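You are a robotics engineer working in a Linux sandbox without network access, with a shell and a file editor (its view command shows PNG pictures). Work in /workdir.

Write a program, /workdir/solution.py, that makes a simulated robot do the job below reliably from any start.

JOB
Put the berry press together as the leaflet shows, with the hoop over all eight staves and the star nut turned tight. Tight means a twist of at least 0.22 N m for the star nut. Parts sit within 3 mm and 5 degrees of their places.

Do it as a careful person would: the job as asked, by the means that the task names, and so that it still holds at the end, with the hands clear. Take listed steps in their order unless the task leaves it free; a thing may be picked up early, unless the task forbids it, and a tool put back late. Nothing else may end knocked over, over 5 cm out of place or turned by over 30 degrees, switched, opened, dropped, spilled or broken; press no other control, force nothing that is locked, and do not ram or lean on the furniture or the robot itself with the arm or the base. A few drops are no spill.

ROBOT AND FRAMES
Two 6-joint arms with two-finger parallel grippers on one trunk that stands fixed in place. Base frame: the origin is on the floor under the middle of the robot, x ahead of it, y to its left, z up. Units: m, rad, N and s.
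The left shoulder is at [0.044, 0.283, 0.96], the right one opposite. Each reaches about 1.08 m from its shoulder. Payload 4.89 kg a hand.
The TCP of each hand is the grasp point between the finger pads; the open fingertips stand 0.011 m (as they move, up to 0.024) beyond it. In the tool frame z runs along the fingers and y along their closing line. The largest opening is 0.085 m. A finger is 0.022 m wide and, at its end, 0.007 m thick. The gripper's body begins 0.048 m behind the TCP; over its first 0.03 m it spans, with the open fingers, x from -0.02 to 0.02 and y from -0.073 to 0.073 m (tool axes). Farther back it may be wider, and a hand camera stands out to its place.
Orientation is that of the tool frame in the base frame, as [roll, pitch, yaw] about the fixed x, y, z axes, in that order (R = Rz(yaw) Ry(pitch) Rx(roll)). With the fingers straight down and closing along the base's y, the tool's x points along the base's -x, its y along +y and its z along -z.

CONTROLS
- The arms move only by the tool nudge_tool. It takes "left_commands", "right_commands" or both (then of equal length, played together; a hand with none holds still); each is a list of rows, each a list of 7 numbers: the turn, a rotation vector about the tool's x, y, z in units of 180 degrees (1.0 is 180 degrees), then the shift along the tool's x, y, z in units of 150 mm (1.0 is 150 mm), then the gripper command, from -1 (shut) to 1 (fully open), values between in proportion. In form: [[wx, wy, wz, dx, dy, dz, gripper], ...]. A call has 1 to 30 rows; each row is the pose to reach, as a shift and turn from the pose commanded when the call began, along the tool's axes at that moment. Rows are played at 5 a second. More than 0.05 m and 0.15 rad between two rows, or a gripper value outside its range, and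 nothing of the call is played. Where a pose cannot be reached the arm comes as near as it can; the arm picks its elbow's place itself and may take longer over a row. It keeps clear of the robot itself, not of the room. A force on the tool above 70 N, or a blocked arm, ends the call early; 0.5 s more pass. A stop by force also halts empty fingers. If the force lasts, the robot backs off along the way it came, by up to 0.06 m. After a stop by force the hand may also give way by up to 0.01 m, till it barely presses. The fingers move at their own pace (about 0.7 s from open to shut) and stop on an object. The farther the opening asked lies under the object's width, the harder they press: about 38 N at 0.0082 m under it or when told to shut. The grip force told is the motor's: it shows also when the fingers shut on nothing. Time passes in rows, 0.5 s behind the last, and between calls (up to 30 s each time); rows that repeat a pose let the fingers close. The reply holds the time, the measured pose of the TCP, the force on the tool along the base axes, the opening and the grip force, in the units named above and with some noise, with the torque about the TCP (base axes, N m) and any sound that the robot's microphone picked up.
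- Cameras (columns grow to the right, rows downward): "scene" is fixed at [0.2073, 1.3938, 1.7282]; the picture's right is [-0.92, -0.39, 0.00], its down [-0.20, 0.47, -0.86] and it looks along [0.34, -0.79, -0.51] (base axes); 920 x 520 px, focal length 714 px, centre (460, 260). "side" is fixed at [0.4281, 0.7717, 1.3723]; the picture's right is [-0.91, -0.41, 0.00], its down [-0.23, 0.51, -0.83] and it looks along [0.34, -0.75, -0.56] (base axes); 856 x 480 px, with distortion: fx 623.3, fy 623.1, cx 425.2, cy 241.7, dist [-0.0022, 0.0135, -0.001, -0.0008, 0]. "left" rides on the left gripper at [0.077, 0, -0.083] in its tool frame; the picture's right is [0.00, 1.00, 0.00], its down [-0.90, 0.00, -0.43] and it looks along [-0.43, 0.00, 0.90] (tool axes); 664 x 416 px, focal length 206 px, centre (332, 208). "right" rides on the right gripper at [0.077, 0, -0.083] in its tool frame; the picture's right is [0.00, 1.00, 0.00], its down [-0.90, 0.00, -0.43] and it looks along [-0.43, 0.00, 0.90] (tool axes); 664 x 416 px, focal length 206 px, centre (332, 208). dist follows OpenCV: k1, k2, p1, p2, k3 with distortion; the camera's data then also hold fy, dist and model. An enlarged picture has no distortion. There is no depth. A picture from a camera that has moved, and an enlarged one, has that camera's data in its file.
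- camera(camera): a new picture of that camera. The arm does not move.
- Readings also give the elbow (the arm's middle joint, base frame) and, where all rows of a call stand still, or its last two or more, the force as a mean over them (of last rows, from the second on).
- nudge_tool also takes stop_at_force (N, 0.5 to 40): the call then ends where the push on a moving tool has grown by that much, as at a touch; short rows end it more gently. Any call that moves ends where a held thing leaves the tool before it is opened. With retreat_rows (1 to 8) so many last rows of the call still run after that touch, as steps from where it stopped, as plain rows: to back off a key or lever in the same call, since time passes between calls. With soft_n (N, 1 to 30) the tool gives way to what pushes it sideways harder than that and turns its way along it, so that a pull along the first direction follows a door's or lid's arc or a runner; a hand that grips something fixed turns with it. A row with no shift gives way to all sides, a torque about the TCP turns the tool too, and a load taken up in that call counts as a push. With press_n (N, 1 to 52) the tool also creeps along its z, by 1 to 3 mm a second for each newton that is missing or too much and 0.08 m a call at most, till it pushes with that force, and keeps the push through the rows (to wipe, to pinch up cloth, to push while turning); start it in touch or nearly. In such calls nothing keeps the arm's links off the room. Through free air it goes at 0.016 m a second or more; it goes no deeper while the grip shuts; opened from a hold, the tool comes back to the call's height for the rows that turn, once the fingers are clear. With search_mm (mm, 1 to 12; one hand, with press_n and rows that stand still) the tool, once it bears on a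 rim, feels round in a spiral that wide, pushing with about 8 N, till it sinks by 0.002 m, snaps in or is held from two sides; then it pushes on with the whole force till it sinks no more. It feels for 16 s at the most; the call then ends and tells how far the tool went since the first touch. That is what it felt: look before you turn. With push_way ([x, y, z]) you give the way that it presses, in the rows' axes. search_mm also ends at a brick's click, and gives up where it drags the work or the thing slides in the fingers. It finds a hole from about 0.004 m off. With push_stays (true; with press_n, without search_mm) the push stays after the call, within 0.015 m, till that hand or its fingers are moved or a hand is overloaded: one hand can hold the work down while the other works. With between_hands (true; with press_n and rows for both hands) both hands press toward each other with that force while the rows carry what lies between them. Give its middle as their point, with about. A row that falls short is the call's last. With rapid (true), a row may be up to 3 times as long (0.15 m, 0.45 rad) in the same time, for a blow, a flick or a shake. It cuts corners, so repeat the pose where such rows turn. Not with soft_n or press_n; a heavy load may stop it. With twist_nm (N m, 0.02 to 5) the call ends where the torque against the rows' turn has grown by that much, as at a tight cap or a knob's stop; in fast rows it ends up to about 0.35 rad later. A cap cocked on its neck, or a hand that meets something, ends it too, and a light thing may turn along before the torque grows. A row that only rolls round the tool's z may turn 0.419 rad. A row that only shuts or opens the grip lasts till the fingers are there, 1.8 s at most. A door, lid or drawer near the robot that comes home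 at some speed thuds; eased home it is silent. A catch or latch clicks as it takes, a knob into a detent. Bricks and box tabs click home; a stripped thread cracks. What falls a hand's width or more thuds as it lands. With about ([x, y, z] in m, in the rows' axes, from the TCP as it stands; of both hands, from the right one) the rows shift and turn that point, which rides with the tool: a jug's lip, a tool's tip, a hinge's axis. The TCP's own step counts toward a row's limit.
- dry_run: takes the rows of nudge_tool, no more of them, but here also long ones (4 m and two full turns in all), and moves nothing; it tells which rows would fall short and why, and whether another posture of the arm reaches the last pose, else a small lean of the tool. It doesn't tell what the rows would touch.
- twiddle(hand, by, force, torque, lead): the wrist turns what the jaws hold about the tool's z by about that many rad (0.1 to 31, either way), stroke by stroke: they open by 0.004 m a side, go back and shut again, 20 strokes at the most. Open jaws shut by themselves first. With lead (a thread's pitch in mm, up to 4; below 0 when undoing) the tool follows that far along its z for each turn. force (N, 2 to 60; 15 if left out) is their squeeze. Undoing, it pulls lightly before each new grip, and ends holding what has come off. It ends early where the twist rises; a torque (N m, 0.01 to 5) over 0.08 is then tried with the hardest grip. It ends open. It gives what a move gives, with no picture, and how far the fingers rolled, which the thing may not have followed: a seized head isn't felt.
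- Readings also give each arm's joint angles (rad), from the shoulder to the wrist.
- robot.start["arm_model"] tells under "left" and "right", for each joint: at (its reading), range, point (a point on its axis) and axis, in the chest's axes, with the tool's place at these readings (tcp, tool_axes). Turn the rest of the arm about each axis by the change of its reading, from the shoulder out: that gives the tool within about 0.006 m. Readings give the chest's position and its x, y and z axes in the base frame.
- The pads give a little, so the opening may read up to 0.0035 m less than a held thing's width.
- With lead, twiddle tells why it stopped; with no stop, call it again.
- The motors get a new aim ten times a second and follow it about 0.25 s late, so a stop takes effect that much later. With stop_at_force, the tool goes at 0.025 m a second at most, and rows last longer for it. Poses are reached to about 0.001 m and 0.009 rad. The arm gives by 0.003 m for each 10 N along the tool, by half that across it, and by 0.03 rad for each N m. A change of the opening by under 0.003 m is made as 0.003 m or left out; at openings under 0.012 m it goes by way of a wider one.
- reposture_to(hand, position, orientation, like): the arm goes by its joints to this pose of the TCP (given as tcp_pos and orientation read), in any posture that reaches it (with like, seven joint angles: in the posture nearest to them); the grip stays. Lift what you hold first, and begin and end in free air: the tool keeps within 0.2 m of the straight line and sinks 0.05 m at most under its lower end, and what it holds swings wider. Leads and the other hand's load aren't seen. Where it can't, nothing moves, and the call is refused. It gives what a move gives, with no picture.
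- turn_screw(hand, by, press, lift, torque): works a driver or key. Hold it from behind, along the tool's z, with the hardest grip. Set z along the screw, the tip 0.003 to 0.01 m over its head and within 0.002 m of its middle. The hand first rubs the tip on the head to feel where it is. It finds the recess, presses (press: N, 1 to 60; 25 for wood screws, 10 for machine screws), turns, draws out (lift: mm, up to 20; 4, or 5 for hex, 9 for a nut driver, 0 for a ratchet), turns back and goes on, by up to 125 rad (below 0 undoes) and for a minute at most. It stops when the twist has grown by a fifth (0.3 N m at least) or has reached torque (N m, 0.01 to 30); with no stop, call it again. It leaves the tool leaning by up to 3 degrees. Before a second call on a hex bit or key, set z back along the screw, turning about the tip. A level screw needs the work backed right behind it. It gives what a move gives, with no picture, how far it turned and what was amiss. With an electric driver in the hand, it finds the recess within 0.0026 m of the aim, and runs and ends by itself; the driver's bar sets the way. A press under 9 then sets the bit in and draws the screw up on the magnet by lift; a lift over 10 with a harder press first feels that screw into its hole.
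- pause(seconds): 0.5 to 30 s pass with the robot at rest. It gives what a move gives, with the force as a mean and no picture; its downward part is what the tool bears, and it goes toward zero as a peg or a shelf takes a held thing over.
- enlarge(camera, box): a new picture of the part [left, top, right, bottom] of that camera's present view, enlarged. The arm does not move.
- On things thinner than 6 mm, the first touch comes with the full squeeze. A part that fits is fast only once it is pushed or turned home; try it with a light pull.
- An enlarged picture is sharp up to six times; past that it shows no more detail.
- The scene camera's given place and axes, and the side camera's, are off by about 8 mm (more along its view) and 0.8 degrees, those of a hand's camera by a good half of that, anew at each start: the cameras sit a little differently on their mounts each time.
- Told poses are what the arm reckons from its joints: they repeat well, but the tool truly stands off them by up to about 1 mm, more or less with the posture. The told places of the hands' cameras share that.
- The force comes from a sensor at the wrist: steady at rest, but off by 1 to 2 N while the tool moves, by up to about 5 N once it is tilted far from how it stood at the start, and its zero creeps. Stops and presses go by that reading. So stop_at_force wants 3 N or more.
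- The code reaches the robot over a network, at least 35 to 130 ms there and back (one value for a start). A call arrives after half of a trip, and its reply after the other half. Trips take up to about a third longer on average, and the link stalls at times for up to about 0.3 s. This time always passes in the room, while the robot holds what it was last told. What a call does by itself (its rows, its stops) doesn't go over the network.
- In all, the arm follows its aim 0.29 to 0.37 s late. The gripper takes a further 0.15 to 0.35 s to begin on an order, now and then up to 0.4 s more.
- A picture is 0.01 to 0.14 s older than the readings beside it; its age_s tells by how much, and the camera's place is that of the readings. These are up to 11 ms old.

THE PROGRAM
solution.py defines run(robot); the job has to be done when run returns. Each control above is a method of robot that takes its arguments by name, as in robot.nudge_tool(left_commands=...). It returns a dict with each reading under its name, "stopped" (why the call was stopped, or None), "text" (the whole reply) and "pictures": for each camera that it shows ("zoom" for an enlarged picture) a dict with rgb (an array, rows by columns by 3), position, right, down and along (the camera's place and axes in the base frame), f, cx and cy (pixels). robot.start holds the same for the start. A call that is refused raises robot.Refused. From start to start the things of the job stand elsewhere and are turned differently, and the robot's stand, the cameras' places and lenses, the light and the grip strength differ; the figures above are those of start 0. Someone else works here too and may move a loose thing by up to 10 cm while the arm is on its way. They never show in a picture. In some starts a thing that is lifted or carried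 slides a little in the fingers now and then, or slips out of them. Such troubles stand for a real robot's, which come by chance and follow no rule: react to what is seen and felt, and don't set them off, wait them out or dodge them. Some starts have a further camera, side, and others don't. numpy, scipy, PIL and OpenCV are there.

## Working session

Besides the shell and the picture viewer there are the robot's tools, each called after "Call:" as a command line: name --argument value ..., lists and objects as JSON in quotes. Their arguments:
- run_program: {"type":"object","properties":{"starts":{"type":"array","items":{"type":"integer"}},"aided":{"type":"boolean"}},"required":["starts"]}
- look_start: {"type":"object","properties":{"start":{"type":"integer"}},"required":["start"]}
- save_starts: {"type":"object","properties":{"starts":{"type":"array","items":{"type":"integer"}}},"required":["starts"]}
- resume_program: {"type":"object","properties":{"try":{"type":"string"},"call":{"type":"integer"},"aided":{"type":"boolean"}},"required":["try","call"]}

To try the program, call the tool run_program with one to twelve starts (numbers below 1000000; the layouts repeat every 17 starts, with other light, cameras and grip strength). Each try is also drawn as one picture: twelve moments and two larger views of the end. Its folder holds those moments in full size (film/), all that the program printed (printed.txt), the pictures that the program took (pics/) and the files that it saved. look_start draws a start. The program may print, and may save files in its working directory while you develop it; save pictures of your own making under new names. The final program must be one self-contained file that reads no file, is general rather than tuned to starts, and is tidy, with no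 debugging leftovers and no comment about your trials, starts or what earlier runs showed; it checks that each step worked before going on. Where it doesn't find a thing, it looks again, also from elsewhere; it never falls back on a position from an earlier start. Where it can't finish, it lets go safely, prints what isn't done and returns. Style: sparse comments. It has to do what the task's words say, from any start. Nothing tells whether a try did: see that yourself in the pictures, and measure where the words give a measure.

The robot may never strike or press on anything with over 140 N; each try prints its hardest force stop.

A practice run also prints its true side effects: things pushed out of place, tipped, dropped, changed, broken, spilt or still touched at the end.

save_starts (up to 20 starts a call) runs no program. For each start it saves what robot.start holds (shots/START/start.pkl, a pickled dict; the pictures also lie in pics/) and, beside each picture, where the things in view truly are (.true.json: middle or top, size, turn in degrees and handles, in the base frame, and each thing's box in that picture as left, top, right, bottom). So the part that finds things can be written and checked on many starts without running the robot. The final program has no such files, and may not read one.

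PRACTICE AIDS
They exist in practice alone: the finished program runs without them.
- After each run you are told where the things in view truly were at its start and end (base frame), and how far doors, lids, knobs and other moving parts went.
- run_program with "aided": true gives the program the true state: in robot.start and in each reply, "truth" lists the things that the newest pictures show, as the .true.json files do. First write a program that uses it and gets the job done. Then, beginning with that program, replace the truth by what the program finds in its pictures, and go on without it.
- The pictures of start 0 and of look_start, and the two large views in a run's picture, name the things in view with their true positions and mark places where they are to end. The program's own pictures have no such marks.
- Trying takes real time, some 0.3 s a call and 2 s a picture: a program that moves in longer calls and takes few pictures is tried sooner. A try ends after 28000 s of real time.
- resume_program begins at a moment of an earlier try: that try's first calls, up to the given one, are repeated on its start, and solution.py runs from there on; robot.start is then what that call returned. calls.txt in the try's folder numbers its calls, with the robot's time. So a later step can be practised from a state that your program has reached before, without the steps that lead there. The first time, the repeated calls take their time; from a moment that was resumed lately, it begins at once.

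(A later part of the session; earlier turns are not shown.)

```bash
cd /workdir && cat src/3_vision.py src/4_parts.py
```

```text
# ------------------------------------------------------------------ vision

# An edge sample is a row: point, tangent, inward direction, kind of contrast.
BRIGHTER, REDDER, ANY = 0, 1, 2
CONTRAST = np.array([[1, 1, 1], [2, -1, -1], [0, 0, 0]], np.float32)


def segment(a, b, inward, contrast, count):
    a, b = np.array(a, float), np.array(b, float)
    t = (np.arange(count)[:, None] + 1) / (count + 1)
    return np.c_[a + (b - a) * t, np.tile(np.r_[(b - a) / norm(b - a), inward, contrast], (count, 1))]


def circle(radius, z, inward, contrast, count=60, first=0.0, last=2 * np.pi):
    angle = np.linspace(first, last, count, endpoint=False)
    c, s, o = np.cos(angle), np.sin(angle), np.zeros(count)
    return np.c_[radius * c, radius * s, o + z, -s, c, o, inward * c, inward * s, o, o + contrast]


def placed(edges, frame):
    return np.c_[frame.out(edges[:, :3]), edges[:, 3:6] @ frame.R.T, edges[:, 6:9] @ frame.R.T, edges[:, 9]]


def corners(centre, half):
    return np.asarray(centre) + np.array(list(itertools.product((-1, 1), repeat=3))) * half


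class View:
    """A picture of a hand's camera, with the pose of the hand that took it."""

    def __init__(self, picture, hand):
        self.hand, self.tool, self.width = hand, hand.tool, hand.width
        self.f, self.centre = picture['f'], np.array([picture['cx'], picture['cy']])
        self.rgb = cv2.GaussianBlur(picture['rgb'].astype(np.float32), (0, 0), 0.7)
        self.size = np.array(self.rgb.shape[1::-1])
        self.classes, self.screens = None, []

    @property
    def camera(self):
        return self.tool * self.hand.mount

    def pixels(self, points, camera=None):
        q = (camera or self.camera).into(points)
        return q[..., :2] / np.maximum(q[..., 2:], 1e-3) * self.f + self.centre

    def sample(self, image, uv, outside=cv2.BORDER_REPLICATE):
        uv = (uv - 0.5).clip(-9, 9999).astype(np.float32)
        return cv2.remap(image, uv[..., 0], uv[..., 1], cv2.INTER_LINEAR, borderMode=outside)

    def shows(self, points):
        """Which points are in the picture, and not behind the fingers or the screens (frame, boxes)."""
        uv = self.pixels(points)
        shown = (uv > 3).all(1) & (uv < self.size - 3).all(1)
        for frame, boxes in [(self.tool, gripper_boxes(self.width)), *self.screens]:
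            eye = frame.into(self.camera.p)
            ray = frame.into(points) - eye
            hits = (boxes[:, :, None] - eye) / np.where(abs(ray) < 1e-9, 1e-9, ray)
            enter, leave = hits.min(1).max(2), hits.max(1).min(2)
            shown &= ~((enter < leave) & (enter < 1) & (leave > 0)).any(0)
        return shown

    def colour(self, name):
        """A mask of the pixels of this colour, judged against the table's teal."""
        if self.classes is None:
            log = np.log(self.rgb + 4)
            a, b, light = log[..., 0] - log[..., 1], log[..., 2] - log[..., 1], log[..., 1]
            teal = (a < -0.19) & (abs(b) < 0.25) & (light > 3.7)
            if teal.mean() > 0.03:
                self.hand.teal = [float(np.median(c[teal])) for c in (a, b, light)]
            a, b, light = (c - t for c, t in zip((a, b, light), self.hand.teal))
            hue, chroma = np.arctan2(b, a - 0.33) / DEG, np.hypot(a - 0.33, b)
            self.classes = {
                'table': (abs(a) < 0.16) & (abs(b) < 0.13),
                'red': (chroma > 0.2) & (hue > -28) & (hue < 25),
                'wood': (chroma > 0.17) & (hue > -64) & (hue <= -28),
                'brass': (chroma > 0.3) & (hue > -125) & (hue <= -64),
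                'pale': (chroma < 0.16) & (light > -0.3),
                'black': (chroma < 0.17) & (light <= -0.3)}
        return self.classes[name].astype(np.float32)

    def share(self, name, points):
        """How much of what shows at these points has this colour."""
        points = points[self.shows(points)]
        if len(points) < 3:
            return np.nan
        return float(self.sample(self.colour(name), self.pixels(points)[None]).mean())

    def edges_near(self, edges, reach):
        """For edge samples: the nearest strong edge, its normal, and a weight."""
        uv = self.pixels(edges[:, :3])
        along = self.pixels(edges[:, :3] + 1e-4 * edges[:, 3:6]) - uv
        along /= np.linalg.norm(along, axis=1)[:, None] + 1e-9
        normal = along[:, ::-1] * [-1, 1]
        normal[((self.pixels(edges[:, :3] + 1e-4 * edges[:, 6:9]) - uv) * normal).sum(1) < 0] *= -1
        steps = np.arange(-reach - 1.5, reach + 1.51, 0.5)
        profile = sum(self.sample(self.rgb, (uv + k * along)[:, None] + steps[:, None] * normal[:, None])
                      for k in (-2, -1, 0, 1, 2)) / 5
        slope, steps = profile[:, 2:] - profile[:, :-2], steps[1:-1]
        kind = edges[:, 9].astype(int)
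        edge = np.where((kind == ANY)[:, None], 1.7 * np.linalg.norm(slope, axis=2),
                        (slope * CONTRAST[kind][:, None]).sum(2))
        inner = edge[:, 1:-1]
        peak = (inner >= edge[:, :-2]) & (inner > edge[:, 2:]) & (inner > 5)
        score = peak * np.sqrt(inner.clip(0)) * np.exp(-0.5 * (steps[1:-1] / reach) ** 2)
        row, best = np.arange(len(edges)), score.argmax(1) + 1
        a, b, c = (edge[row, best + k] for k in (-1, 0, 1))
        offset = steps[best] + (0.25 * (a - c) / np.minimum(a - 2 * b + c, -1e-6)).clip(-0.5, 0.5)
        return uv + offset[:, None] * normal, normal, peak.any(1) * (b / 15).clip(0, 1)


def fit(views, model, frame, doubt, reaches=(3, 2, 1.2, 0.7, 0.5), calibrate=False, pivot=np.zeros(3)):
    """Fit model(eye in the thing's frame) -> edges to the views.

    doubt is the prior spread of the shifts and turns along the thing's own axes (about pivot),
    reaches (mm) how far edges are sought in each round. With calibrate, the camera's
    mount is fitted too. Returns the pose and the share of edges that agree with it.
    """
    hand, first = views[0].hand, frame
    spread = np.r_[doubt, [0.005] * 3 + [0.012] * 3 if calibrate else np.zeros(6)]
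    free = np.flatnonzero(spread)
    x = np.zeros(12)
    x[6:] = np.r_[CAMERA.into(hand.mount.p), rotvec(CAMERA.R.T @ hand.mount.R)]

    def poses(x):
        return first * Frame(x[:3]).turned(x[3:6], pivot + x[:3]), CAMERA * Frame(x[6:9], turn(x[9:]))

    for reach in reaches:
        matches = []
        for view in views:
            edges = model(frame.into(view.camera.p))
            edges = edges[view.shows(frame.out(edges[:, :3]))]
            if len(edges) >= 12:
                scale = view.f * MM / np.median(view.camera.into(frame.out(edges[:, :3]))[:, 2])
                found = view.edges_near(placed(edges, frame), max(reach * scale, 2))
                matches.append((view, edges[:, :3], scale, *found))
        if not matches:
            return frame, 0.0

        def misses(x):
            pose, mount = poses(x)
            return np.concatenate([((view.pixels(pose.out(points), view.tool * mount) - uv) * normal).sum(1) / scale
                                   for view, points, scale, uv, normal, _ in matches])

        strength = np.concatenate([m[5] for m in matches])
        for _ in range(5):
            miss = misses(x)
            slopes = np.array([(misses(x + 1e-5 * np.eye(12)[k]) - miss) / 1e-5 for k in free]).T
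            weight = strength / (1 + (miss / (reach / 3)) ** 2) / 0.5 ** 2
            x[free] -= np.linalg.solve(slopes.T @ (slopes * weight[:, None]) + np.diag(spread[free] ** -2),
                                       slopes.T @ (weight * miss) + x[free] / spread[free] ** 2)
        frame, mount = poses(x)
        if calibrate:
            hand.mount = mount
    return frame, float(np.mean((abs(misses(x)) < 0.5) & (strength > 0)))


def best_fit(views, model, guesses, doubt, reaches, pivot=np.zeros(3)):
    """The best fit from several guesses; the first is kept unless another is clearly better."""
    fits = [fit(views, model, guess, doubt, reaches, pivot=pivot) for guess in guesses]
    return fits[np.argmax([quality + 0.03 * (k == 0) for k, (_, quality) in enumerate(fits)])]


class Chart:
    """A view laid out on level planes, to look for shapes of known size."""

    def __init__(self, view, centre, half, cell=0.002):
        self.view, self.cell = view, cell
        steps = [c + np.arange(-half, half, cell) for c in centre[:2]]
        self.x, self.y = np.meshgrid(*steps, indexing='ij')
        rows, columns = np.mgrid[0:view.size[1]:4, 0:view.size[0]:4]
        rays = np.stack([(columns - view.centre[0]) / view.f, (rows - view.centre[1]) / view.f,
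                         np.ones(rows.shape)], -1)
        free = view.shows(view.camera.out(0.2 * rays.reshape(-1, 3))).reshape(rows.shape)
        self.free = cv2.erode(cv2.resize(free.astype(np.float32), tuple(view.size.tolist())), np.ones((3, 3)))

    def layer(self, colour, z):
        """The colour's mask (or, for None, what the view shows) on the plane at this height."""
        points = np.stack([self.x, self.y, np.full(self.x.shape, z)], -1)
        mask = self.free if colour is None else self.free * self.view.colour(colour)
        steep = np.hypot(self.x - self.view.camera.p[0], self.y - self.view.camera.p[1]) < 2.2 * (
            self.view.camera.p[2] - z)
        return steep * self.view.sample(mask, self.view.pixels(points), cv2.BORDER_CONSTANT)

    def offsets(self, size):
        steps = np.arange(-int(size / self.cell) - 1, int(size / self.cell) + 2) * self.cell
        return np.meshgrid(steps, steps, indexing='ij')

    def mean(self, layer, shape):
        return cv2.filter2D(layer, -1, (shape / shape.sum()).astype(np.float32), borderType=cv2.BORDER_CONSTANT)

    def ring(self, layer, inner, outer):
        radius = np.hypot(*self.offsets(outer))
        return self.mean(layer, (radius >= inner) & (radius <= outer))

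    def patch(self, layer, yaw, half_x, half_y, ahead=0.0, left=0.0):
        x, y = self.offsets(np.hypot(half_x + abs(ahead), half_y + abs(left)))
        c, s = np.cos(yaw), np.sin(yaw)
        inside = np.minimum(half_x - abs(c * x + s * y - ahead), half_y - abs(c * y - s * x - left))
        return self.mean(layer, (inside / self.cell + 0.5).clip(0, 1))

    def index(self, x, y):
        return abs(self.x[:, 0] - x).argmin(), abs(self.y[0] - y).argmin()

    def peaks(self, score, least, apart, most=4):
        found, score = [], cv2.GaussianBlur(score, (0, 0), 0.8)
        while len(found) < most and score.max() > least:
            at = np.unravel_index(score.argmax(), score.shape)
            near = np.hypot(self.x - self.x[at], self.y - self.y[at]) < apart
            top = near & (score > score[at] - 0.02)
            found.append((float(score[at]), self.x[top].mean(), self.y[top].mean()))
            score[near] = 0
        return found


# ------------------------------------------------------------------ the parts

PAN_FLOOR, SOCKET_TOP, SPINDLE_TOP = 0.040, 0.058, 0.198
SOCKET_RADIUS, RACK_FLOOR, RACK_TOP = 0.0559, 0.005, 0.025


class Thing:
    """A part and where it is believed to be."""

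    def __init__(self, kind, frame, score=1.0):
        self.kind, self.frame, self.score, self.seated = kind, frame, score, False

    def blocks(self):
        return self.kind.blocks(self.frame)

    def outline(self):
        return self.frame.out(self.kind.outline)


def likes(frame, symmetry):
    """The poses that a part of this symmetry cannot be told from."""
    return [frame * upright([0, 0, 0], 2 * np.pi * k / symmetry) for k in range(symmetry)]


class Pan:
    """Its origin is on the table under the spindle; the spout points along -x."""

    name = 'press pan'

    def __init__(self):
        z = SOCKET_TOP
        socket = [segment([0.0641, -0.021, z], [0.0641, 0.021, z], [-1, 0, 0], BRIGHTER, 10),
                  segment([0.0601, -0.018, z], [0.0601, 0.018, z], [1, 0, 0], BRIGHTER, 10),
                  segment([0.0516, -0.013, z], [0.0516, 0.013, z], [-1, 0, 0], BRIGHTER, 7),
                  segment([0.0485, -0.013, z], [0.0485, 0.013, z], [1, 0, 0], BRIGHTER, 7)]
        for s in (-1, 1):
            socket += [segment([0.054, s * 0.02125, z], [0.064, s * 0.02125, z], [0, -s, 0], BRIGHTER, 3),
                       segment([0.051, s * 0.01815, z], [0.060, s * 0.01815, z], [0, s, 0], BRIGHTER, 3)]
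        arc = (120, -165 * DEG, 165 * DEG)
        self.rim = circle(0.0895, 0.0542, -1, REDDER, *arc)
        self.walls = np.vstack([self.rim, circle(0.0864, 0.0542, 1, BRIGHTER, *arc)]
                               + [placed(np.vstack(socket), upright([0, 0, 0], k * np.pi / 4)) for k in range(8)])
        self.outline = circle(0.095, 0.054, 1, ANY, 16)[:, :3]

    def edges(self, eye):
        return self.walls

    def blocks(self, frame):
        x, y, z = frame.p
        return [Block(x, y, z + PAN_FLOOR, 0.09), Block(x, y, z + SOCKET_TOP, 0.09, bore=0.048),
                Block(x, y, z + SPINDLE_TOP, 0.006),
                Block(*frame.out([-0.1, 0, 0])[:2], z + 0.054, 0.002, 0.012, 0.018, frame.yaw)]

    def spot(self, chart, heights):
        """The best place for a red disc of the pan's size, and its score."""
        best = (0.0, None)
        for z in heights:
            red = chart.layer('red', z + 0.054)
            score = chart.ring(red, 0.02, 0.088) - chart.ring(red, 0.092, 0.105)
            for value, x, y in chart.peaks(score, best[0], 0.15, 1):
                best = (value, np.array([x, y, z]))
        return best


class Stave:
    """Its origin is the middle of its foot; x runs through its thickness."""

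    name, colour, symmetry = 'oak stave', 'wood', 2
    half = np.array([0.004, 0.018, 0.045])
    height, width, play, level, lean = 0.090, 0.008, 0.014, 0.082, 30 * DEG
    outline = corners(0.045 * UP, half + 0.004)
    boxes = outline[None, [0, -1]] * 0.5 + corners(0.045 * UP, half)[None, [0, -1]] * 0.5
    balls = np.array([(0, y, z, 0.005) for y in (-0.013, 0, 0.013) for z in np.linspace(0.005, 0.085, 9)])

    def edges(self, eye):
        middle, rounding, edges = self.half[2] * UP, 0.001, []
        for k, count in enumerate((7, 14, 24)):
            along = np.eye(3)[k]
            for signs in itertools.product((-1, 1), repeat=2):
                out = np.insert(signs, k, 0)
                facing = (out * (eye - middle) > self.half).sum()
                if facing:
                    core = middle + out * (self.half - rounding)
                    normal = out if facing == 2 else np.cross(along, eye - core)
                    point = core + rounding * np.sign(normal @ out) * normal / norm(normal)
                    edges.append(segment(point - along * self.half, point + along * self.half, -out, ANY, count))
        return np.vstack(edges)

    def above_rack(self, eye):
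        edges = self.edges(eye)
        return edges[edges[:, 2] > RACK_TOP + 0.005]

    def blocks(self, frame):
        x, y, z = frame.p
        return [Block(x, y, z + self.height, 0, 0.004, 0.018, frame.yaw)]

    def holds(self, lean):
        return [pinch(self.level * UP, np.pi / 2, lean, self.width)]

    def spots(self, charts, table):
        """Places where all charts show wood over a standing stave's whole height."""
        hull = np.mean([chart.layer('wood', table + z) for chart in charts
                        for z in np.linspace(0.03, 0.092, 6)], 0) ** 4
        chart, yaws = charts[0], np.arange(0, np.pi, 7.5 * DEG)
        scores = np.array([chart.patch(hull, yaw, 0.004, 0.018) * 1.5 - chart.patch(hull, yaw, 0.012, 0.026) * 1.5
                           for yaw in yaws])
        return [(value, upright([x, y, table + RACK_FLOOR], yaws[scores[(slice(None), *chart.index(x, y))].argmax()]))
                for value, x, y in chart.peaks(scores.max(0), 0.25, 0.03, 8)]


class Disc:
    """A kind of round part. Its origin is the middle of its underside.

    tiers: (radius, bottom, top) from below; face: (inner, outer, height) of its widest top face;
    hold: (distance from the axis, height, width) of the pinch.
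    """

    def __init__(self, name, colour, tiers, bore, face, hold, lean, count=1, lobes=0):
        self.name, self.colour, self.count = name, colour, count
        self.lobes, self.symmetry = lobes, lobes or 36
        self.tiers, self.face = np.array(tiers) * MM, np.array(face) * MM
        self.bore, self.lean = bore * MM, lean * DEG
        self.offset, self.level, self.width = np.array(hold) * MM
        self.play, self.rounding = 0.018, 0.001
        self.spread = circle(self.face[:2].mean(), self.face[2], 1, ANY, 16)[:, :3]
        self.radius, self.height = self.tiers[:, 0].max(), self.tiers[-1, 2]
        self.outline = np.vstack([circle(radius + 0.004, z, 1, ANY, 12)[:, :3]
                                  for radius, *levels in self.tiers for z in levels])
        balls = []
        for radius, bottom, top in self.tiers:
            size = max(min(top - bottom, radius) / 2, 0.003)
            for z in np.linspace(bottom + size, top - size, max(1, int((top - bottom) / size / 2))):
                balls += [(*p, size) for p in circle(radius - size, z, 1, ANY, 8 + int(radius / 0.004))[:, :3]]
        self.balls = np.array(balls)
        self.boxes = np.array([[[-r * a, -r * b, bottom], [r * a, r * b, top]] for r, bottom, top in self.tiers
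                               for a, b in ((1, 0.4), (0.75, 0.75), (0.4, 1))])
        if self.offset:
            self.boxes = self.balls[:, None, :3] + self.balls[:, None, 3:] * [[-0.9], [0.9]]

    def edges(self, eye):
        way, away = np.arctan2(eye[1], eye[0]), np.hypot(*eye[:2])
        edges = [self.lip(eye, self.bore, self.height, -1, 1)]
        for radius, bottom, top in self.tiers:
            edges += [self.lip(eye, radius, top, 1, 1), self.lip(eye, radius, bottom, 1, -1)]
            if away > 1.5 * radius and top - bottom > 0.005:
                for normal in heading(way - np.arccos(radius / away)), heading(way + np.arccos(radius / away)):
                    edges.append(segment(radius * normal + (bottom + MM) * UP, radius * normal + (top - MM) * UP,
                                         -normal, ANY, int((top - bottom) / 0.001)))
        edges = np.vstack(edges)
        ray = eye - edges[:, :3]
        steps = np.arange(0.002, 0.08, 0.002)[:, None, None] * ray / np.linalg.norm(ray, axis=1)[:, None]
        x, y, z = (edges[:, :3] + steps).T
        solid = sum((np.hypot(x, y) < radius - 0.001) & (z > bottom) & (z < top - 0.001)
                    for radius, bottom, top in self.tiers) * (np.hypot(x, y) > self.bore + 0.001)
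        edges = edges[~solid.any(1)]
        if self.lobes:
            x, y = edges[:, :2].T
            bump = np.sin(self.lobes * np.arctan2(y, x)).clip(0) * (np.hypot(x, y) > 0.9 * self.radius)
            edges[:, :2] *= 1 + 0.058 * bump[:, None]
        return edges

    def lip(self, eye, radius, z, outward, upward):
        """A rounded circular edge, where it is an outline or lies between two faces that show."""
        edges = circle(radius - outward * self.rounding, z - upward * self.rounding, -outward, ANY,
                       int(24 + radius / MM))
        side, ray = -edges[:, 6:9], eye - edges[:, :3]
        facing = np.c_[(side * ray).sum(1), upward * ray[:, 2]]
        normal = np.where((facing > 0).all(1)[:, None], 1.0, abs(facing[:, ::-1]))
        normal *= self.rounding / np.linalg.norm(normal, axis=1)[:, None]
        edges[:, :3] += normal[:, :1] * side + normal[:, 1:] * upward * UP
        return edges[(facing > 0).any(1)]

    def blocks(self, frame):
        return [Block(*frame.p[:2], frame.p[2] + top, radius, bore=self.bore) for radius, _, top in self.tiers]

    def holds(self, lean):
        return [pinch(np.array([0, side, self.level]), 0, lean, self.width) for side in {self.offset, -self.offset}]

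    def spots(self, chart, table):
        """Where the chart shows something like this part standing on the table."""
        inner, outer, z = self.face
        own, known = chart.layer(self.colour, table + z), chart.layer(None, table + z)
        face = chart.ring(own, inner, outer - 0.001)
        around = (outer + 0.002, outer + 0.022)
        bare = chart.ring(chart.layer('table', table + z), *around) / (chart.ring(known, *around) + 0.05)
        score = (face - chart.ring(own, outer + 0.002, outer + 0.009)) * (bare / 0.4).clip(0, 1)
        if self.bore > 0.02:
            score *= 1 - chart.ring(own, 0, inner - 0.005)
        return [(value, upright([x, y, table])) for value, x, y in chart.peaks(score, 0.4, 1.5 * outer)]


PAN, STAVE = Pan(), Stave()
DRAIN = Disc('drain plate', 'pale', [(47, 0, 3), (11.3, 3, 21.5)], 6.5, (14, 47, 3), (0, 21, 22), 40)
HOOP = Disc('hoop', 'pale', [(69.1, 0, 20)], 50.4, (51, 69, 20), (59.2, 16.5, 20), 30)
PLATE = Disc('pressing plate', 'red', [(47, 0, 10), (14, 10, 62)], 6.5, (0, 47, 10), (0, 55, 28), 30)
BLOCK = Disc('oak block', 'wood', [(24.85, 0, 20)], 6.5, (8, 25, 20), (0, 16.5, 50), 30, count=2)
COLLAR = Disc('thrust collar', 'brass', [(16.9, 0, 16)], 6.5, (8, 17, 16), (0, 16, 34), 25)
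NUT = Disc('star nut', 'black', [(12, 0, 12), (25.4, 12, 24)], 6.6, (8, 25, 24), (0, 21, 52), 25, lobes=6)
DISCS = (DRAIN, HOOP, PLATE, BLOCK, COLLAR, NUT)


def leaflet_blocks(chart, table):
    """The leaflet as steps, from the line where it stands on the table."""
    bare, pale = chart.layer('table', table), chart.layer('pale', table)
    best = (0.0, None)
    for yaw in np.arange(-40, 41, 2.5) * DEG:
        score = (chart.patch(bare - pale, yaw, 0.01, 0.21, -0.01) + 2 * chart.patch(pale - bare, yaw, 0.01, 0.21, 0.01)
                 + sum(chart.patch(bare, yaw, 0.01, 0.02, 0.0, side) for side in (-0.235, 0.235)) / 4)
        for value, x, y in chart.peaks(score, best[0], 0.1, 1):
            best = (value, upright([x, y, table], yaw))
    value, foot = best
    if value < 2:
        return []
    return [Block(*foot.out([0.1 + 0.025 * k, 0, 0])[:2], table + 0.047 * (k + 1), 0, 0.1, 0.215, foot.yaw)
            for k in range(6)]
```

```bash
cd /workdir && cat src/5_cell.py
```

```text
# ------------------------------------------------------------------ the workplace

class Cell:
    """What is known of the table, and the ways to look at it."""

    def __init__(self, robot):
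        self.hands = [Hand(robot, 'left'), Hand(robot, 'right')]
        self.pan, self.things, self.fixtures = None, [], []

    @property
    def table(self):
        return self.pan.frame.p[2]

    def blocks(self, *without):
        without += tuple(hand.held for hand in self.hands)
        return self.fixtures + [b for thing in self.things if thing not in without for b in thing.blocks()]

    def loose(self, kind):
        return [thing for thing in self.things if thing.kind is kind and not thing.seated]

    def seated(self, kind):
        return [thing for thing in self.things if thing.kind is kind and thing.seated]

    def nearest_first(self, point):
        return sorted(self.hands, key=lambda hand: norm(hand.base - point))

    # -------------------------------------------------------------- free moves

    def travel(self, hand, goal):
        """Move through free air; False if there is no way."""
        path = hand.route(goal, self.blocks())
        if path is not None and not hand.follow(path):
            hand.check_held()
            raise Mishap(f'the {hand.name} arm stopped on its way')
        return path is not None

    def park(self, hand):
        place = hand.base + [0.36, 0.14 * hand.side, 0.16]
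        return norm(hand.aim.p - place) < 0.01 or self.travel(
            hand, Frame(place, tool_axes(hand.bearing(place), 10 * DEG)))

    def go(self, hand, goal):
        for other in self.hands:
            if other is not hand and not self.park(other):
                raise Trouble(f'the {other.name} hand cannot get out of the way')
        return self.travel(hand, goal)

    def vantage(self, hand, target, side=0.0, slant=20.0, distance=0.3):
        """Aim the camera at the target, from as near to this side, slant and distance as it can."""
        grid = np.array(list(itertools.product(range(-5, 6), range(-2, 8), range(-1, 4))))
        yaw = hand.bearing(target) + (side + 15 * grid[:, 0]) * DEG
        tilt = (slant + 5 * grid[:, 1]) * DEG
        ray = np.c_[np.sin(tilt) * np.cos(yaw), np.sin(tilt) * np.sin(yaw), -np.cos(tilt)]
        axes = tool_axes(yaw, tilt - 8 * DEG)
        places = target - (distance + 0.03 * grid[:, 2:]) * ray - axes @ CAMERA.p
        spare, gap = hand.room(np.c_[places, yaw, tilt - 8 * DEG, 0 * yaw], self.blocks())
        usable = [k for k in np.argsort((grid ** 2).sum(1)) if spare[k] > 0.01 and gap[k] > 0.03]
        return any(self.go(hand, Frame(places[k], axes[k])) for k in usable[:3])

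    def screen(self, view, thing):
        """Tell the view which other parts may hide this one."""
        view.screens = [(other.frame, other.kind.boxes) for other in self.things
                        if other not in (thing, self.pan) and norm(other.frame.p - thing.frame.p) < 0.25]
        return view

    # -------------------------------------------------------------- finding things

    def survey(self):
        self.find_pan()
        overviews = []
        for hand in self.hands:
            if not self.vantage(hand, self.pan.frame.p + [-0.08, 0.17 * hand.side, 0], 10 * hand.side, 25, 0.48):
                raise Trouble(f'the {hand.name} hand cannot look over the table')
            overviews.append(hand.look())
            if len(overviews) == 1:
                chart = Chart(overviews[0], self.pan.frame.p + [0.15, 0, 0], 0.5, 0.005)
                self.fixtures = [Block(0, 0, self.table + 0.1, 9)] + leaflet_blocks(chart, self.table)
            self.calibrate(hand)
            if len(overviews) == 1:
                self.find_staves(overviews[0])
        self.fixtures[0] = Block(0, 0, self.table, 9)
        for view in overviews:
            self.scan(view, self.pan.frame.p + [0, 0.25 * view.hand.side, 0], 0.36)

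    def find_pan(self):
        for hand, ahead in itertools.product(self.hands, (0.45, 0.35, 0.6)):
            place = hand.base + [ahead, -0.08 * hand.side, 0.18]
            if not self.go(hand, Frame(place, tool_axes(-0.3 * hand.side, 20 * DEG))):
                continue
            score, spot = PAN.spot(Chart(hand.look(), [0.7, 0], 0.5, 0.005), np.arange(0.55, 0.95, 0.01))
            if score < 0.5:
                continue
            self.fixtures = [Block(0, 0, spot[2] + SPINDLE_TOP, 9)]
            if not self.vantage(hand, spot + SOCKET_TOP * UP, slant=10, distance=0.33):
                continue
            chart = Chart(hand.look(), spot, 0.2)
            score, spot = PAN.spot(chart, spot[2] + np.arange(-0.06, 0.061, 0.005))
            if score < 0.6:
                continue
            offsets = chart.x - spot[0] + 1j * (chart.y - spot[1])
            spout = (chart.layer('red', spot[2] + 0.05) * offsets)[abs(abs(offsets) - 0.106) < 0.006].sum()
            frame = upright(spot, np.angle(-spout))
            view = hand.look(frame.out(PAN.outline))
            frame, _ = fit([view], lambda eye: PAN.rim, frame, [0.01, 0.01, 0.02, 0, 0, 0], (10, 6, 3, 1.5))
            frame, quality = best_fit([view], PAN.edges, [upright(frame.p, frame.yaw + k * 5 * DEG) for k in range(-4, 5)],
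                                      [0.002] * 3 + [0, 0, 0.05], (2, 1.2, 0.7))
            if quality > 0.65:
                self.pan = Thing(PAN, frame)
                self.things = [self.pan]
                return
        raise Trouble('the press pan was not found')

    def calibrate(self, hand):
        """Measure the pan and the camera's mount together."""
        stands = ((0, -70, 40, 0.22), (0.11, 0, 10, 0.25), (0, 0, 50, 0.2), (-0.11, 0, 10, 0.25), (0, 70, 40, 0.22))
        for _ in range(2):
            views = [hand.look(self.pan.outline()) for aside, *stand in stands
                     if self.vantage(hand, self.pan.frame.p + [0, aside, SOCKET_TOP], *stand)]
            if len(views) < 3:
                continue
            frame, _ = fit(views, lambda eye: PAN.rim, self.pan.frame, [0.01] * 3 + [0] * 3, (12, 6, 3, 1.5), True)
            frame, quality = fit(views, PAN.edges, frame, [0.01] * 3 + [0, 0, 0.05], (2, 1.2, 0.7, 0.5), True)
            if quality > 0.75:
                self.pan.frame = frame
                return
            hand.mount = CAMERA
        raise Trouble(f'the {hand.name} camera could not be calibrated')

    def find_staves(self, overview):
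        hand, chart = overview.hand, Chart(overview, self.pan.frame.p, 0.45, 0.005)
        wood = chart.ring(chart.layer('wood', self.table + 0.06), 0, 0.09)
        for _, x, y in chart.peaks(wood * chart.ring(chart.layer('table', self.table), 0.14, 0.18), 0.01, 0.15, 2):
            centre = np.array([x, y, self.table + 0.05])
            views = [hand.look(corners(centre, [0.11, 0.09, 0.045])) for side in (50, 0, -60)
                     if self.vantage(hand, centre, side, 20, 0.3)]
            spots = STAVE.spots([Chart(view, centre, 0.16) for view in views], self.table) if views else []
            if len(spots) == 8:
                staves = [Thing(STAVE, frame) for _, frame in spots]
                self.things += staves
                for stave in staves:
                    stave.frame, stave.score = fit([self.screen(view, stave) for view in views], STAVE.above_rack,
                                                   stave.frame, [0.003, 0.003, 0.0003, 0, 0, 0.1])
                self.fixtures += [Block(*s.frame.p[:2], self.table + RACK_TOP, 0.005, 0.004, 0.018, s.frame.yaw)
                                  for s in staves]
                return
        raise Trouble('the eight staves were not found')

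    def scan(self, view, centre, half):
        """Bring the places of the loose round parts up to date with this view."""
        chart = Chart(view, centre, half)
        taken = self.fixtures[1:] + self.pan.blocks()
        for kind in DISCS:
            seen = [Thing(kind, frame, score) for score, frame in kind.spots(chart, self.table)
                    if clearance(np.array([[*frame.p, 0.8 * kind.radius]]), taken) > 0]
            for old in self.loose(kind):
                again = [new for new in seen if norm(new.frame.p - old.frame.p) < kind.radius]
                covered = abs(old.frame.p - centre)[:2].max() < half - kind.radius
                if again or (covered and view.share('table', old.frame.out(kind.spread)) > 0.8):
                    self.things.remove(old)
            self.things += seen
            for surplus in sorted(self.loose(kind), key=lambda t: -t.score)[kind.count - len(self.seated(kind)):]:
                self.things.remove(surplus)

    def locate(self, kind):
        """Find a loose round part of this kind and measure its place from above."""
        sweep = [self.pan.frame.p + [x, y, 0] for y in (-0.22, 0.22, -0.45, 0.45, 0) for x in (-0.1, 0.1)]
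        for attempt in range(3 + len(sweep)):
            known = sorted(self.loose(kind), key=lambda t: -t.score)
            if not known and not sweep:
                break
            centre = known[0].frame.p if known else sweep.pop(0)
            for hand in self.nearest_first(centre):
                if self.vantage(hand, centre, 0, 20, 0.27 if known else 0.36):
                    break
            else:
                continue
            self.scan(hand.look(), centre, 0.2)
            for thing in sorted(self.loose(kind), key=lambda t: norm(t.frame.p - centre))[:1]:
                if norm(thing.frame.p - centre) < 0.06:
                    view = self.screen(hand.look(thing.outline()), thing)
                    guesses = likes(thing.frame, 4 * kind.lobes)[:4] or [thing.frame]
                    thing.frame, quality = best_fit([view], kind.edges, guesses, [0.005, 0.005, 0.0003, 0, 0, 0.02 * kind.lobes],
                                                    (6, 3, 2, 1.2, 0.7))
                    if quality > 0.45:
                        return thing
                    self.things.remove(thing)
        raise Trouble(f'the {kind.name} was not found')
```

```bash
cd /workdir && cat src/6_job.py; cat dev/wrap.py dev/t_full.py mk.sh res.sh tr.sh
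```

```text
# ------------------------------------------------------------------ the job

Plan = namedtuple('Plan', 'merit hand thing frame hold')
PITCH, TIGHT = 0.00175, 0.36


def is_tight(twists):
    return sum(twist > TIGHT for twist in twists) >= 2


class Job(Cell):

    # -------------------------------------------------------------- planning

    def rate(self, hand, tool, rise, blocks, width):
        """The merit of going straight down to this pose from so high above; below 0 if it won't do."""
        spare, gap = hand.leeway([tool, tool.moved(rise * UP)], blocks, width, NO_LOAD)
        if spare < 0.003 or gap < 0.001:
            return -1.0
        twist = wrap(hand.waypoint(tool)[3] - hand.bearing(tool.p))
        return 2 + min(spare, 0.03) / 0.03 + 2 * min(gap, 0.02) / 0.02 - 0.4 * abs(twist)

    def best_seat(self, hand, kind, hold, seat, rise):
        """The merit and the turn of the seat that suits this hold best."""
        blocks, seats = self.blocks()[1:], likes(seat, 2 if kind is STAVE else 36)
        merits = np.array([self.rate(hand, turned * hold, rise, blocks, kind.width + 0.008) for turned in seats])
        return merits.max(), seats[merits.argmax()]

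    def plan(self, things, seat, rise):
        """The hand, part and hold that suit both the picking and the placing."""
        kind = things[0].kind
        for extra in (0, 5, 10):
            plans = []
            for hand, hold in itertools.product(self.hands, kind.holds(kind.lean + extra * DEG)):
                placing = self.best_seat(hand, kind, hold, seat, rise)[0]
                for thing in things if placing > 0 else ():
                    blocks = self.blocks(thing)[1:]
                    for frame in likes(thing.frame, kind.symmetry):
                        picking = self.rate(hand, frame * hold, 0.06, blocks, kind.width + kind.play)
                        if picking > 0:
                            plans.append(Plan(picking + placing - 3 * abs(frame.p[1] - hand.base[1])
                                              - self.in_shade(thing, frame * hold), hand, thing, frame, hold))
            if plans:
                return max(plans, key=lambda plan: plan.merit)
        raise Trouble(f'no hand can bring the {kind.name} to its place')

    def in_shade(self, thing, tool):
        """Whether a stave stands between the camera and the thing."""
        between = 0.4 * thing.frame.p + 0.6 * (tool * CAMERA).p
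        return any(norm((other.frame.p - between)[:2]) < 0.02 for other in self.loose(STAVE) if other is not thing)

    # -------------------------------------------------------------- handling

    def pick(self, plan):
        hand, thing, kind = plan.hand, plan.thing, plan.thing.kind
        thing.frame = plan.frame
        hand.opening = min(kind.width + kind.play, OPEN)
        if not self.go(hand, (thing.frame * plan.hold).moved(0.045 * UP)):
            raise Mishap(f'the way to the {kind.name} was blocked')
        view = self.screen(hand.look(thing.outline()), thing)
        if kind is STAVE:
            frame, quality = fit([view], kind.above_rack, thing.frame, [0.002, 0.0003, 0.0005, 0, 0, 0.005])
        else:
            frame, quality = fit([view], kind.edges, thing.frame, [0.002, 0.002, 0.0005, 0, 0, 0.01 * kind.lobes])
        if quality < 0.5:
            raise Mishap(f'the {kind.name} was no longer where it had been seen')
        thing.frame, tool = frame, frame * plan.hold
        if not (hand.line(tool.moved(0.025 * UP)) and hand.line(tool, 0.005, stop_at_force=8)):
            raise Mishap(f'the fingers met something on their way to the {kind.name}')
        hand.jaws(0)
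        if abs(hand.width - kind.width) > 0.004:
            raise Mishap(f'the fingers missed the {kind.name}')
        grip, centred = hand.tool.inverse() * frame, plan.hold.inverse()
        hand.held, hand.grip = thing, Frame([grip.p[0], centred.p[1], grip.p[2]], centred.R)
        hand.shift(0.03 * UP, 0.01)

    def measure_held(self, hand):
        """Measure how the part sits in the fingers; it may have slid down in them."""
        hand.check_held()
        thing, kind = hand.held, hand.held.kind
        thing.frame = hand.tool * hand.grip
        view = self.screen(hand.look(thing.outline()), thing)
        if kind is STAVE:
            doubt = [0.001, 0.001, 0.002, 0.01, 0.01, 0.003]
        else:
            doubt = [0.002, 0.001, 0.002, 0.01, 0.03, 0.02 * kind.lobes]
        guesses = [thing.frame.moved(-slide * MM * UP) for slide in (0, 2.5, -2.5, 5, 7.5, 10)]
        thing.frame, quality = best_fit([view], kind.edges, guesses, doubt, (2, 1.2, 0.7, 0.5), kind.level * UP)
        if quality > 0.5:
            hand.grip = hand.tool.inverse() * thing.frame
        return quality > 0.5

    def measure_pan(self, hand):
        view = self.screen(hand.look(self.pan.outline()), self.pan)
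        frame, _ = fit([view], lambda eye: PAN.rim, self.pan.frame, [0.002, 0.002, 0.0005, 0, 0, 0], (4, 2, 1))
        frame, quality = fit([view], PAN.edges, frame, [0.001] * 3 + [0, 0, 0.005], (1.2, 0.7, 0.5))
        if quality < 0.5:
            raise Mishap('the pan was no longer where it had been seen')
        self.pan.frame = frame

    def bring(self, hand, seat, height):
        """The tool pose that holds the part so high above its seat, which is given in the pan's frame."""
        return (self.pan.frame * seat).moved(height * UP) * hand.grip.inverse()

    def lower(self, hand, mouth, level):
        """Lower the held part past the mouth to its level, feeling for the way where it sticks."""
        def height():
            return (hand.tool * hand.grip).p[2] - self.table

        stages = [(mouth + 0.003, 0.005), (max(mouth - 0.01, level + 0.002), 0.0015),
                  (level + 0.004, 0.005), (level - 0.003, 0.001)]
        for search in (2, 3, 4, 0):
            for goal, step in stages:
                if height() > goal + 0.002 and not hand.shift((goal - height()) * UP, step, stop_at_force=7):
                    break
            hand.check_held()
            if height() > level + 0.0025:
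                self.measure_held(hand)
            if height() < level + 0.0025:
                return
            if search:
                hand.send([hand.aim] * 3, press_n=8, search_mm=search, push_way=(-UP @ hand.aim.R).tolist())
        if height() > mouth - 0.008:
            raise Mishap(f'the {hand.held.kind.name} would not go down to its seat')

    def release(self, hand):
        thing = hand.held
        thing.frame, hand.held = hand.tool * hand.grip, None
        hand.jaws(thing.kind.width + 0.008)

    def confirm(self, hand, thing, seat):
        """See whether the part sits where it belongs."""
        thing.frame = self.pan.frame * seat
        view = self.screen(hand.look(thing.outline()), thing)
        model = STAVE.above_rack if thing.kind is STAVE else thing.kind.edges
        guesses = [thing.frame.moved(proud * MM * UP) for proud in (0, 4, 7, 10, 14)]
        frame, quality = best_fit([view], model, guesses, [0.0005, 0.0005, 0.001] + [0.005] * 3, (1.5, 1, 0.7, 0.5))
        thing.seated = quality > 0.55 and norm(frame.p - thing.frame.p) < 0.0025
        return thing.seated

    # -------------------------------------------------------------- the steps

    def stack_height(self):
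        return PAN_FLOOR + sum(t.kind.height for t in self.things if t.seated and t.kind not in (STAVE, HOOP))

    def set_part(self, kind, socket=None):
        """Fetch one part and lower it into its socket or down the spindle."""
        if kind is STAVE:
            seat = upright([0, 0, 0], socket * np.pi / 4) * Frame([SOCKET_RADIUS, 0, PAN_FLOOR])
            mouth, clear, aside = SOCKET_TOP, SOCKET_TOP, 0.01 * (self.pan.frame * seat).R[:, 0]
        else:
            top = PAN_FLOOR + STAVE.height
            seat = Frame((top - 0.017 if kind is HOOP else self.stack_height()) * UP)
            mouth, clear, aside = top if kind is HOOP else SPINDLE_TOP, SPINDLE_TOP, 0 * UP
        level = seat.p[2]
        rise = clear + 0.013 - level
        plan = self.plan(self.loose(STAVE) if kind is STAVE else [self.locate(kind)], self.pan.frame * seat, rise)
        hand, thing = plan.hand, plan.thing
        self.pick(plan)
        hand.check_held()
        seat = self.pan.frame.inverse() * self.best_seat(hand, kind, plan.hold, self.pan.frame * seat, rise)[1]
        if kind is NUT:
            first, span = self.plan_strokes(hand, plan.hold)
            seat = upright(seat.p, first - self.pan.frame.yaw)
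        if not any(self.go(hand, self.bring(hand, seat, rise).moved(offset)) for offset in (aside, 0 * UP)):
            raise Mishap('there is no way to the pan')
        if not self.measure_held(hand):
            raise Mishap(f'the {kind.name} has shifted in the fingers')
        self.measure_pan(hand)
        hand.line(self.bring(hand, seat, rise - 0.01), 0.005)
        if kind is NUT:
            self.lower(hand, mouth, mouth - 0.009)
            return self.screw_down(hand, plan.hold, seat, span)
        self.lower(hand, mouth, level)
        self.release(hand)
        hand.shift(rise * UP)
        if not self.confirm(hand, thing, seat):
            raise Lost(thing, 'does not sit in its place')

    def plan_strokes(self, hand, hold):
        """The heading at which the nut's strokes begin, and how far they turn."""
        blocks, seats = self.blocks()[1:], likes(upright(self.pan.frame.out(self.stack_height() * UP)), 36)
        merits = np.array([self.rate(hand, seat * hold, 0.035, blocks, NUT.width + 0.012) for seat in seats])
        for steps, least in ((18, 3.5), (12, 2.5), (6, 0)):
            worst = np.min([np.roll(merits, k) for k in range(steps + 1)], 0)
            if worst.max() > least:
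                return seats[worst.argmax()].yaw, steps * 10 * DEG
        raise Trouble('there is no room to turn the star nut')

    def swing(self, hand, angle, lead=0.0, step=0.12, **options):
        """Turn the hand about the spindle."""
        count = int(abs(angle) / step) + 1
        angles = angle * np.minimum(np.arange(1, count + 2) / count, 1)
        return hand.send([hand.aim.turned(a * UP, self.pan.frame.p).moved(lead * a / 2 / np.pi * UP) for a in angles],
                         **options)

    def screw_down(self, hand, hold, seat, span):
        """Turn the nut, stroke by stroke, till it sits on the collar and takes the full twist."""
        nut, above, idle, twists = hand.held, 1.0, [], []
        hand.shift(-0.0015 * UP)
        for stroke in range(int(9 * 2 * np.pi / span)):
            if above > 0.002:
                self.swing(hand, -span, PITCH)
            else:
                self.tighten(hand, idle[::-1], span, twists)
            self.release(hand)
            view = hand.look(nut.outline())
            nut.frame, quality = fit([view], NUT.edges, Frame([*self.pan.frame.p[:2], nut.frame.p[2]], nut.frame.R),
                                     [0.0005, 0.0005, 0.002, 0, 0, 0.1])
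            above = nut.frame.p[2] - self.table - seat.p[2]
            trace('stroke', stroke, f3(above), np.round(twists[-8:], 2).tolist(), round(quality, 2))
            if is_tight(twists) and above < 0.0025:
                nut.seated = True
                hand.shift(0.04 * UP)
                return
            idle, steps = [hand.torque[2]], 1 if above > 0.002 else round(span / (30 * DEG))
            for _ in range(steps):
                self.swing(hand, span / steps, step=0.14)
                idle.append(hand.torque[2])
            hand.line(self.pan.frame * seat.moved(above * UP) * hold)
            hand.jaws(0)
            hand.held, hand.grip = nut, hold.inverse()
        raise Trouble('the star nut did not become tight')

    def tighten(self, hand, idle, span, twists):
        """One stroke that feels the twist. idle: what the sensor reads along it with open jaws."""
        turned = 0.0
        while turned < span - 0.001 and not is_tight(twists):
            angle = min(span - turned, (2.5 if max(twists[-3:], default=0) > 0.12 else 10) * DEG)
            self.swing(hand, -angle, PITCH)
            turned += angle
            twists.append(hand.torque[2] - np.interp(turned, np.linspace(0, span, len(idle)), idle))

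    def back_off(self):
        """After a mishap: let go of what is not held, and rise."""
        for hand in self.hands:
            if hand.held is None and hand.opening == 0:
                hand.jaws(hand.width + 0.012)
                hand.shift(0.05 * UP)

    def attempt(self, kind, socket=None):
        for _ in range(4):
            try:
                return self.set_part(kind, socket)
            except Mishap as mishap:
                print(f'{mishap}; trying again')
                if isinstance(mishap, Lost):
                    raise
                self.back_off()
        raise Trouble(f'the {kind.name} could not be put in its place')


# ======== development wrapper (not part of the final program)
import pickle, sys, time, traceback
LOG = []
_look = Hand.look
def _logged_look(self, around=None):
    r = self.robot
    class Tap:
        def __getattr__(s, name):
            def call(**kw):
                out = getattr(r, name)(**kw); s.out = out; return out
            return call
    tap = Tap(); self.robot = tap
    try: view = _look(self, around)
    finally: self.robot = r
    pic = next(iter(tap.out['pictures'].values()))
    view.n = len(LOG)
    LOG.append(dict(jpg=cv2.imencode('.png', pic['rgb'])[1].tobytes(), f=pic['f'], cx=pic['cx'], cy=pic['cy'], hand=self.name,
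                    tool=(self.tool.p, self.tool.R), width=self.width, mount=(self.mount.p, self.mount.R), teal=self.teal,
                    caller=sys._getframe(1).f_code.co_name, truth=tap.out.get('truth'), time=self.reply.get('time'), fits=[]))
    return view
Hand.look = _logged_look
_fit = fit
def fit(views, model, frame, *a, **k):
    out, q = _fit(views, model, frame, *a, **k)
    for v in views:
        if hasattr(v, 'n'):
            e = model(out.into(v.camera.p)); pts = out.out(e[:, :3])
            LOG[v.n]['fits'].append(dict(first=(frame.p, frame.R), out=(out.p, out.R), q=q, uv=v.pixels(pts[v.shows(pts)]).astype(np.float32), caller=sys._getframe(1).f_code.co_name, args=(a, k)))
    return out, q
def f3(v, k=1e3): return np.round(np.asarray(v) * k, 1).tolist()
def dump(): pickle.dump(LOG, open('log.pkl', 'wb'))
def state_of(obj):
    if isinstance(obj, Frame): return ('F', obj.p, obj.R)
    return obj
KINDS = {k.name: k for k in (PAN, STAVE, *DISCS)}
CALLS = [0]
class Counted:
    def __init__(s, r): s.r = r; s.start = r.start; s.Refused = r.Refused
    def __getattr__(s, name):
        def call(**kw):
            out = getattr(s.r, name)(**kw); CALLS[0] += 1
            if 'left_tcp_pos' in out: s.last = out
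            if out.get('truth'): s.truth = out['truth']
            return out
        return call
def pack(f): return None if f is None else (f.p.tolist(), f.R.tolist())
def unpack(f): return None if f is None else Frame(*f)
def save_state(c, tag):
    st = dict(calls=CALLS[0], things=[(t.kind.name, pack(t.frame), float(t.score), t.seated) for t in c.things],
              fixtures=[[float(x) for x in b] for b in c.fixtures],
              hands=[dict(base=h.base.tolist(), focal=h.focal, centre=h.centre.tolist(), size=h.size.tolist(), mount=pack(h.mount), teal=list(h.teal),
                          aim=pack(h.aim), opening=float(h.opening), grip=pack(h.grip), held=c.things.index(h.held) if h.held else None) for h in c.hands])
    open(f'state_{tag}.txt', 'w').write(repr(st))
def restore(robot, st):
    c = Job.__new__(Job); CALLS[0] = st['calls']
    c.things = []
    for name, f, score, seated in st['things']:
        t = Thing(KINDS[name], unpack(f), score); t.seated = seated; c.things.append(t)
    c.pan = c.things[0]; c.fixtures = [Block(*b) for b in st['fixtures']]; c.hands = []
    reply = robot.start if 'left_tcp_pos' in robot.start else robot.pause(seconds=0.5)
    for name, d in zip(('left', 'right'), st['hands']):
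        h = Hand.__new__(Hand); h.robot, h.name, h.side = robot, name, 1 if name == 'left' else -1
        h.base, h.focal, h.centre, h.size = np.array(d['base']), d['focal'], np.array(d['centre']), np.array(d['size'])
        h.mount, h.teal, h.aim, h.opening, h.grip = unpack(d['mount']), d['teal'], unpack(d['aim']), d['opening'], unpack(d['grip'])
        h.held = None if d['held'] is None else c.things[d['held']]
        h.dice = np.random.default_rng(0); h.read(reply); c.hands.append(h)
    return c
TRACE = open('trace.txt', 'w')
def trace(*a): print(*a, file=TRACE); TRACE.flush()
_send = Hand.send
def _traced_send(self, frames, **o):
    ok = _send(self, frames, **o)
    fr = sys._getframe(1); names = []
    while fr and len(names) < 2:
        if fr.f_code.co_name not in ('<genexpr>', 'follow', 'line', 'shift', 'travel', 'go', '<lambda>'): names.append(fr.f_code.co_name)
        fr = fr.f_back
    trace(CALLS[0], self.name[0], '/'.join(names[::-1]), 't', self.reply['time'], 'n', len(frames), 'at', f3(self.tool.p), 'err', f3(self.tool.p - frames[-1].p),
          np.round(rotvec(self.tool.R @ frames[-1].R.T) / DEG, 2).tolist(), 'F', self.force.tolist(), 'T', self.torque.tolist(), 'w', f3(self.width), {k: v for k, v in o.items() if k != 'push_way'} or '', self.stopped or '', '' if ok else 'NOT OK',
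          ' | '.join(l for l in self.reply['text'].split('\n') if not l.startswith(('left', 'right', 'time', 'chest', 'truth', 'stopped'))))
    return ok
Hand.send = _traced_send
_fit2 = fit
def fit(views, model, frame, *a, **k):
    out, q = _fit2(views, model, frame, *a, **k)
    d = frame.inverse() * out
    if not sys._getframe(1).f_code.co_name.startswith(('<', 'best_fit')): trace('   fit', sys._getframe(1).f_code.co_name, [getattr(v, 'n', None) for v in views], 'q %.2f' % q, 'at', f3(out.p), 'moved', f3(d.p), np.round(rotvec(d.R) / DEG, 2).tolist())
    return out, q
_best_fit = best_fit
def best_fit(views, model, guesses, *a, **k):
    out, q = _best_fit(views, model, guesses, *a, **k)
    d = guesses[0].inverse() * out
    trace('   fit', sys._getframe(1).f_code.co_name, [getattr(v, 'n', None) for v in views], 'q %.2f' % q, 'at', f3(out.p), 'moved', f3(d.p), np.round(rotvec(d.R) / DEG, 2).tolist())
    for v in views:
        if hasattr(v, 'n'): LOG[v.n]['fits'].sort(key=lambda f: np.allclose(f['out'][0], out.p, atol=1e-9))
    return out, q
def begin(robot):
    robot = Counted(robot)
    return restore(robot, STATE) if 'STATE' in globals() else Job(robot)
def run(robot):
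    c = begin(robot)
    steps = [(DRAIN, None)] + [(STAVE, k) for k in (7, 0, 1, 6, 2, 5, 3, 4)] + [(k, None) for k in (HOOP, PLATE, BLOCK, BLOCK, COLLAR, NUT)]
    try:
        if 'STATE' not in globals():
            c.survey(); save_state(c, 0)
        for n, (kind, socket) in enumerate(steps):
            if n < sum(t.seated for t in c.things): continue
            trace('STEP', n, kind.name, socket)
            c.attempt(kind, socket); save_state(c, n + 1)
        for h in c.hands: c.park(h)
        print('done')
    except Exception:
        traceback.print_exc(file=sys.stdout, limit=-2)
        for h in c.hands: h.look()
    dump()
#!/bin/bash
cd /workdir; cat src/[0-9]*.py "$@" > solution.py; python3 -c "import ast;ast.parse(open('solution.py').read())"
#!/bin/bash
# ./res.sh RUN TAG test.py : build a solution that resumes from that saved state
cd /workdir; (echo; echo -n "STATE = "; cat runs/$1/state_$2.txt; echo) > /tmp/state.py
./mk.sh dev/wrap.py /tmp/state.py $3; grep -o "'calls': [0-9]*" /tmp/state.py
#!/bin/bash
# ./tr.sh RUN PATTERN : compact trace
grep -E "$2" /workdir/runs/$1/trace.txt | sed -E 's/stopped in row ([0-9]+) \((left|right) hand\): /STOP\1 /; s/the force on the tool changed by as much as was asked/force/; s/; the commanded pose now lies on the row.s line, as far along as the tool got//; s/; the commanded pose is now the measured one/ =meas/; s/the (left|right) tool went since the first touch/went/; s/stop_at_force/saf/; s/, /,/g; s/ +/ /g' | cut -c1-${3:-260}
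```

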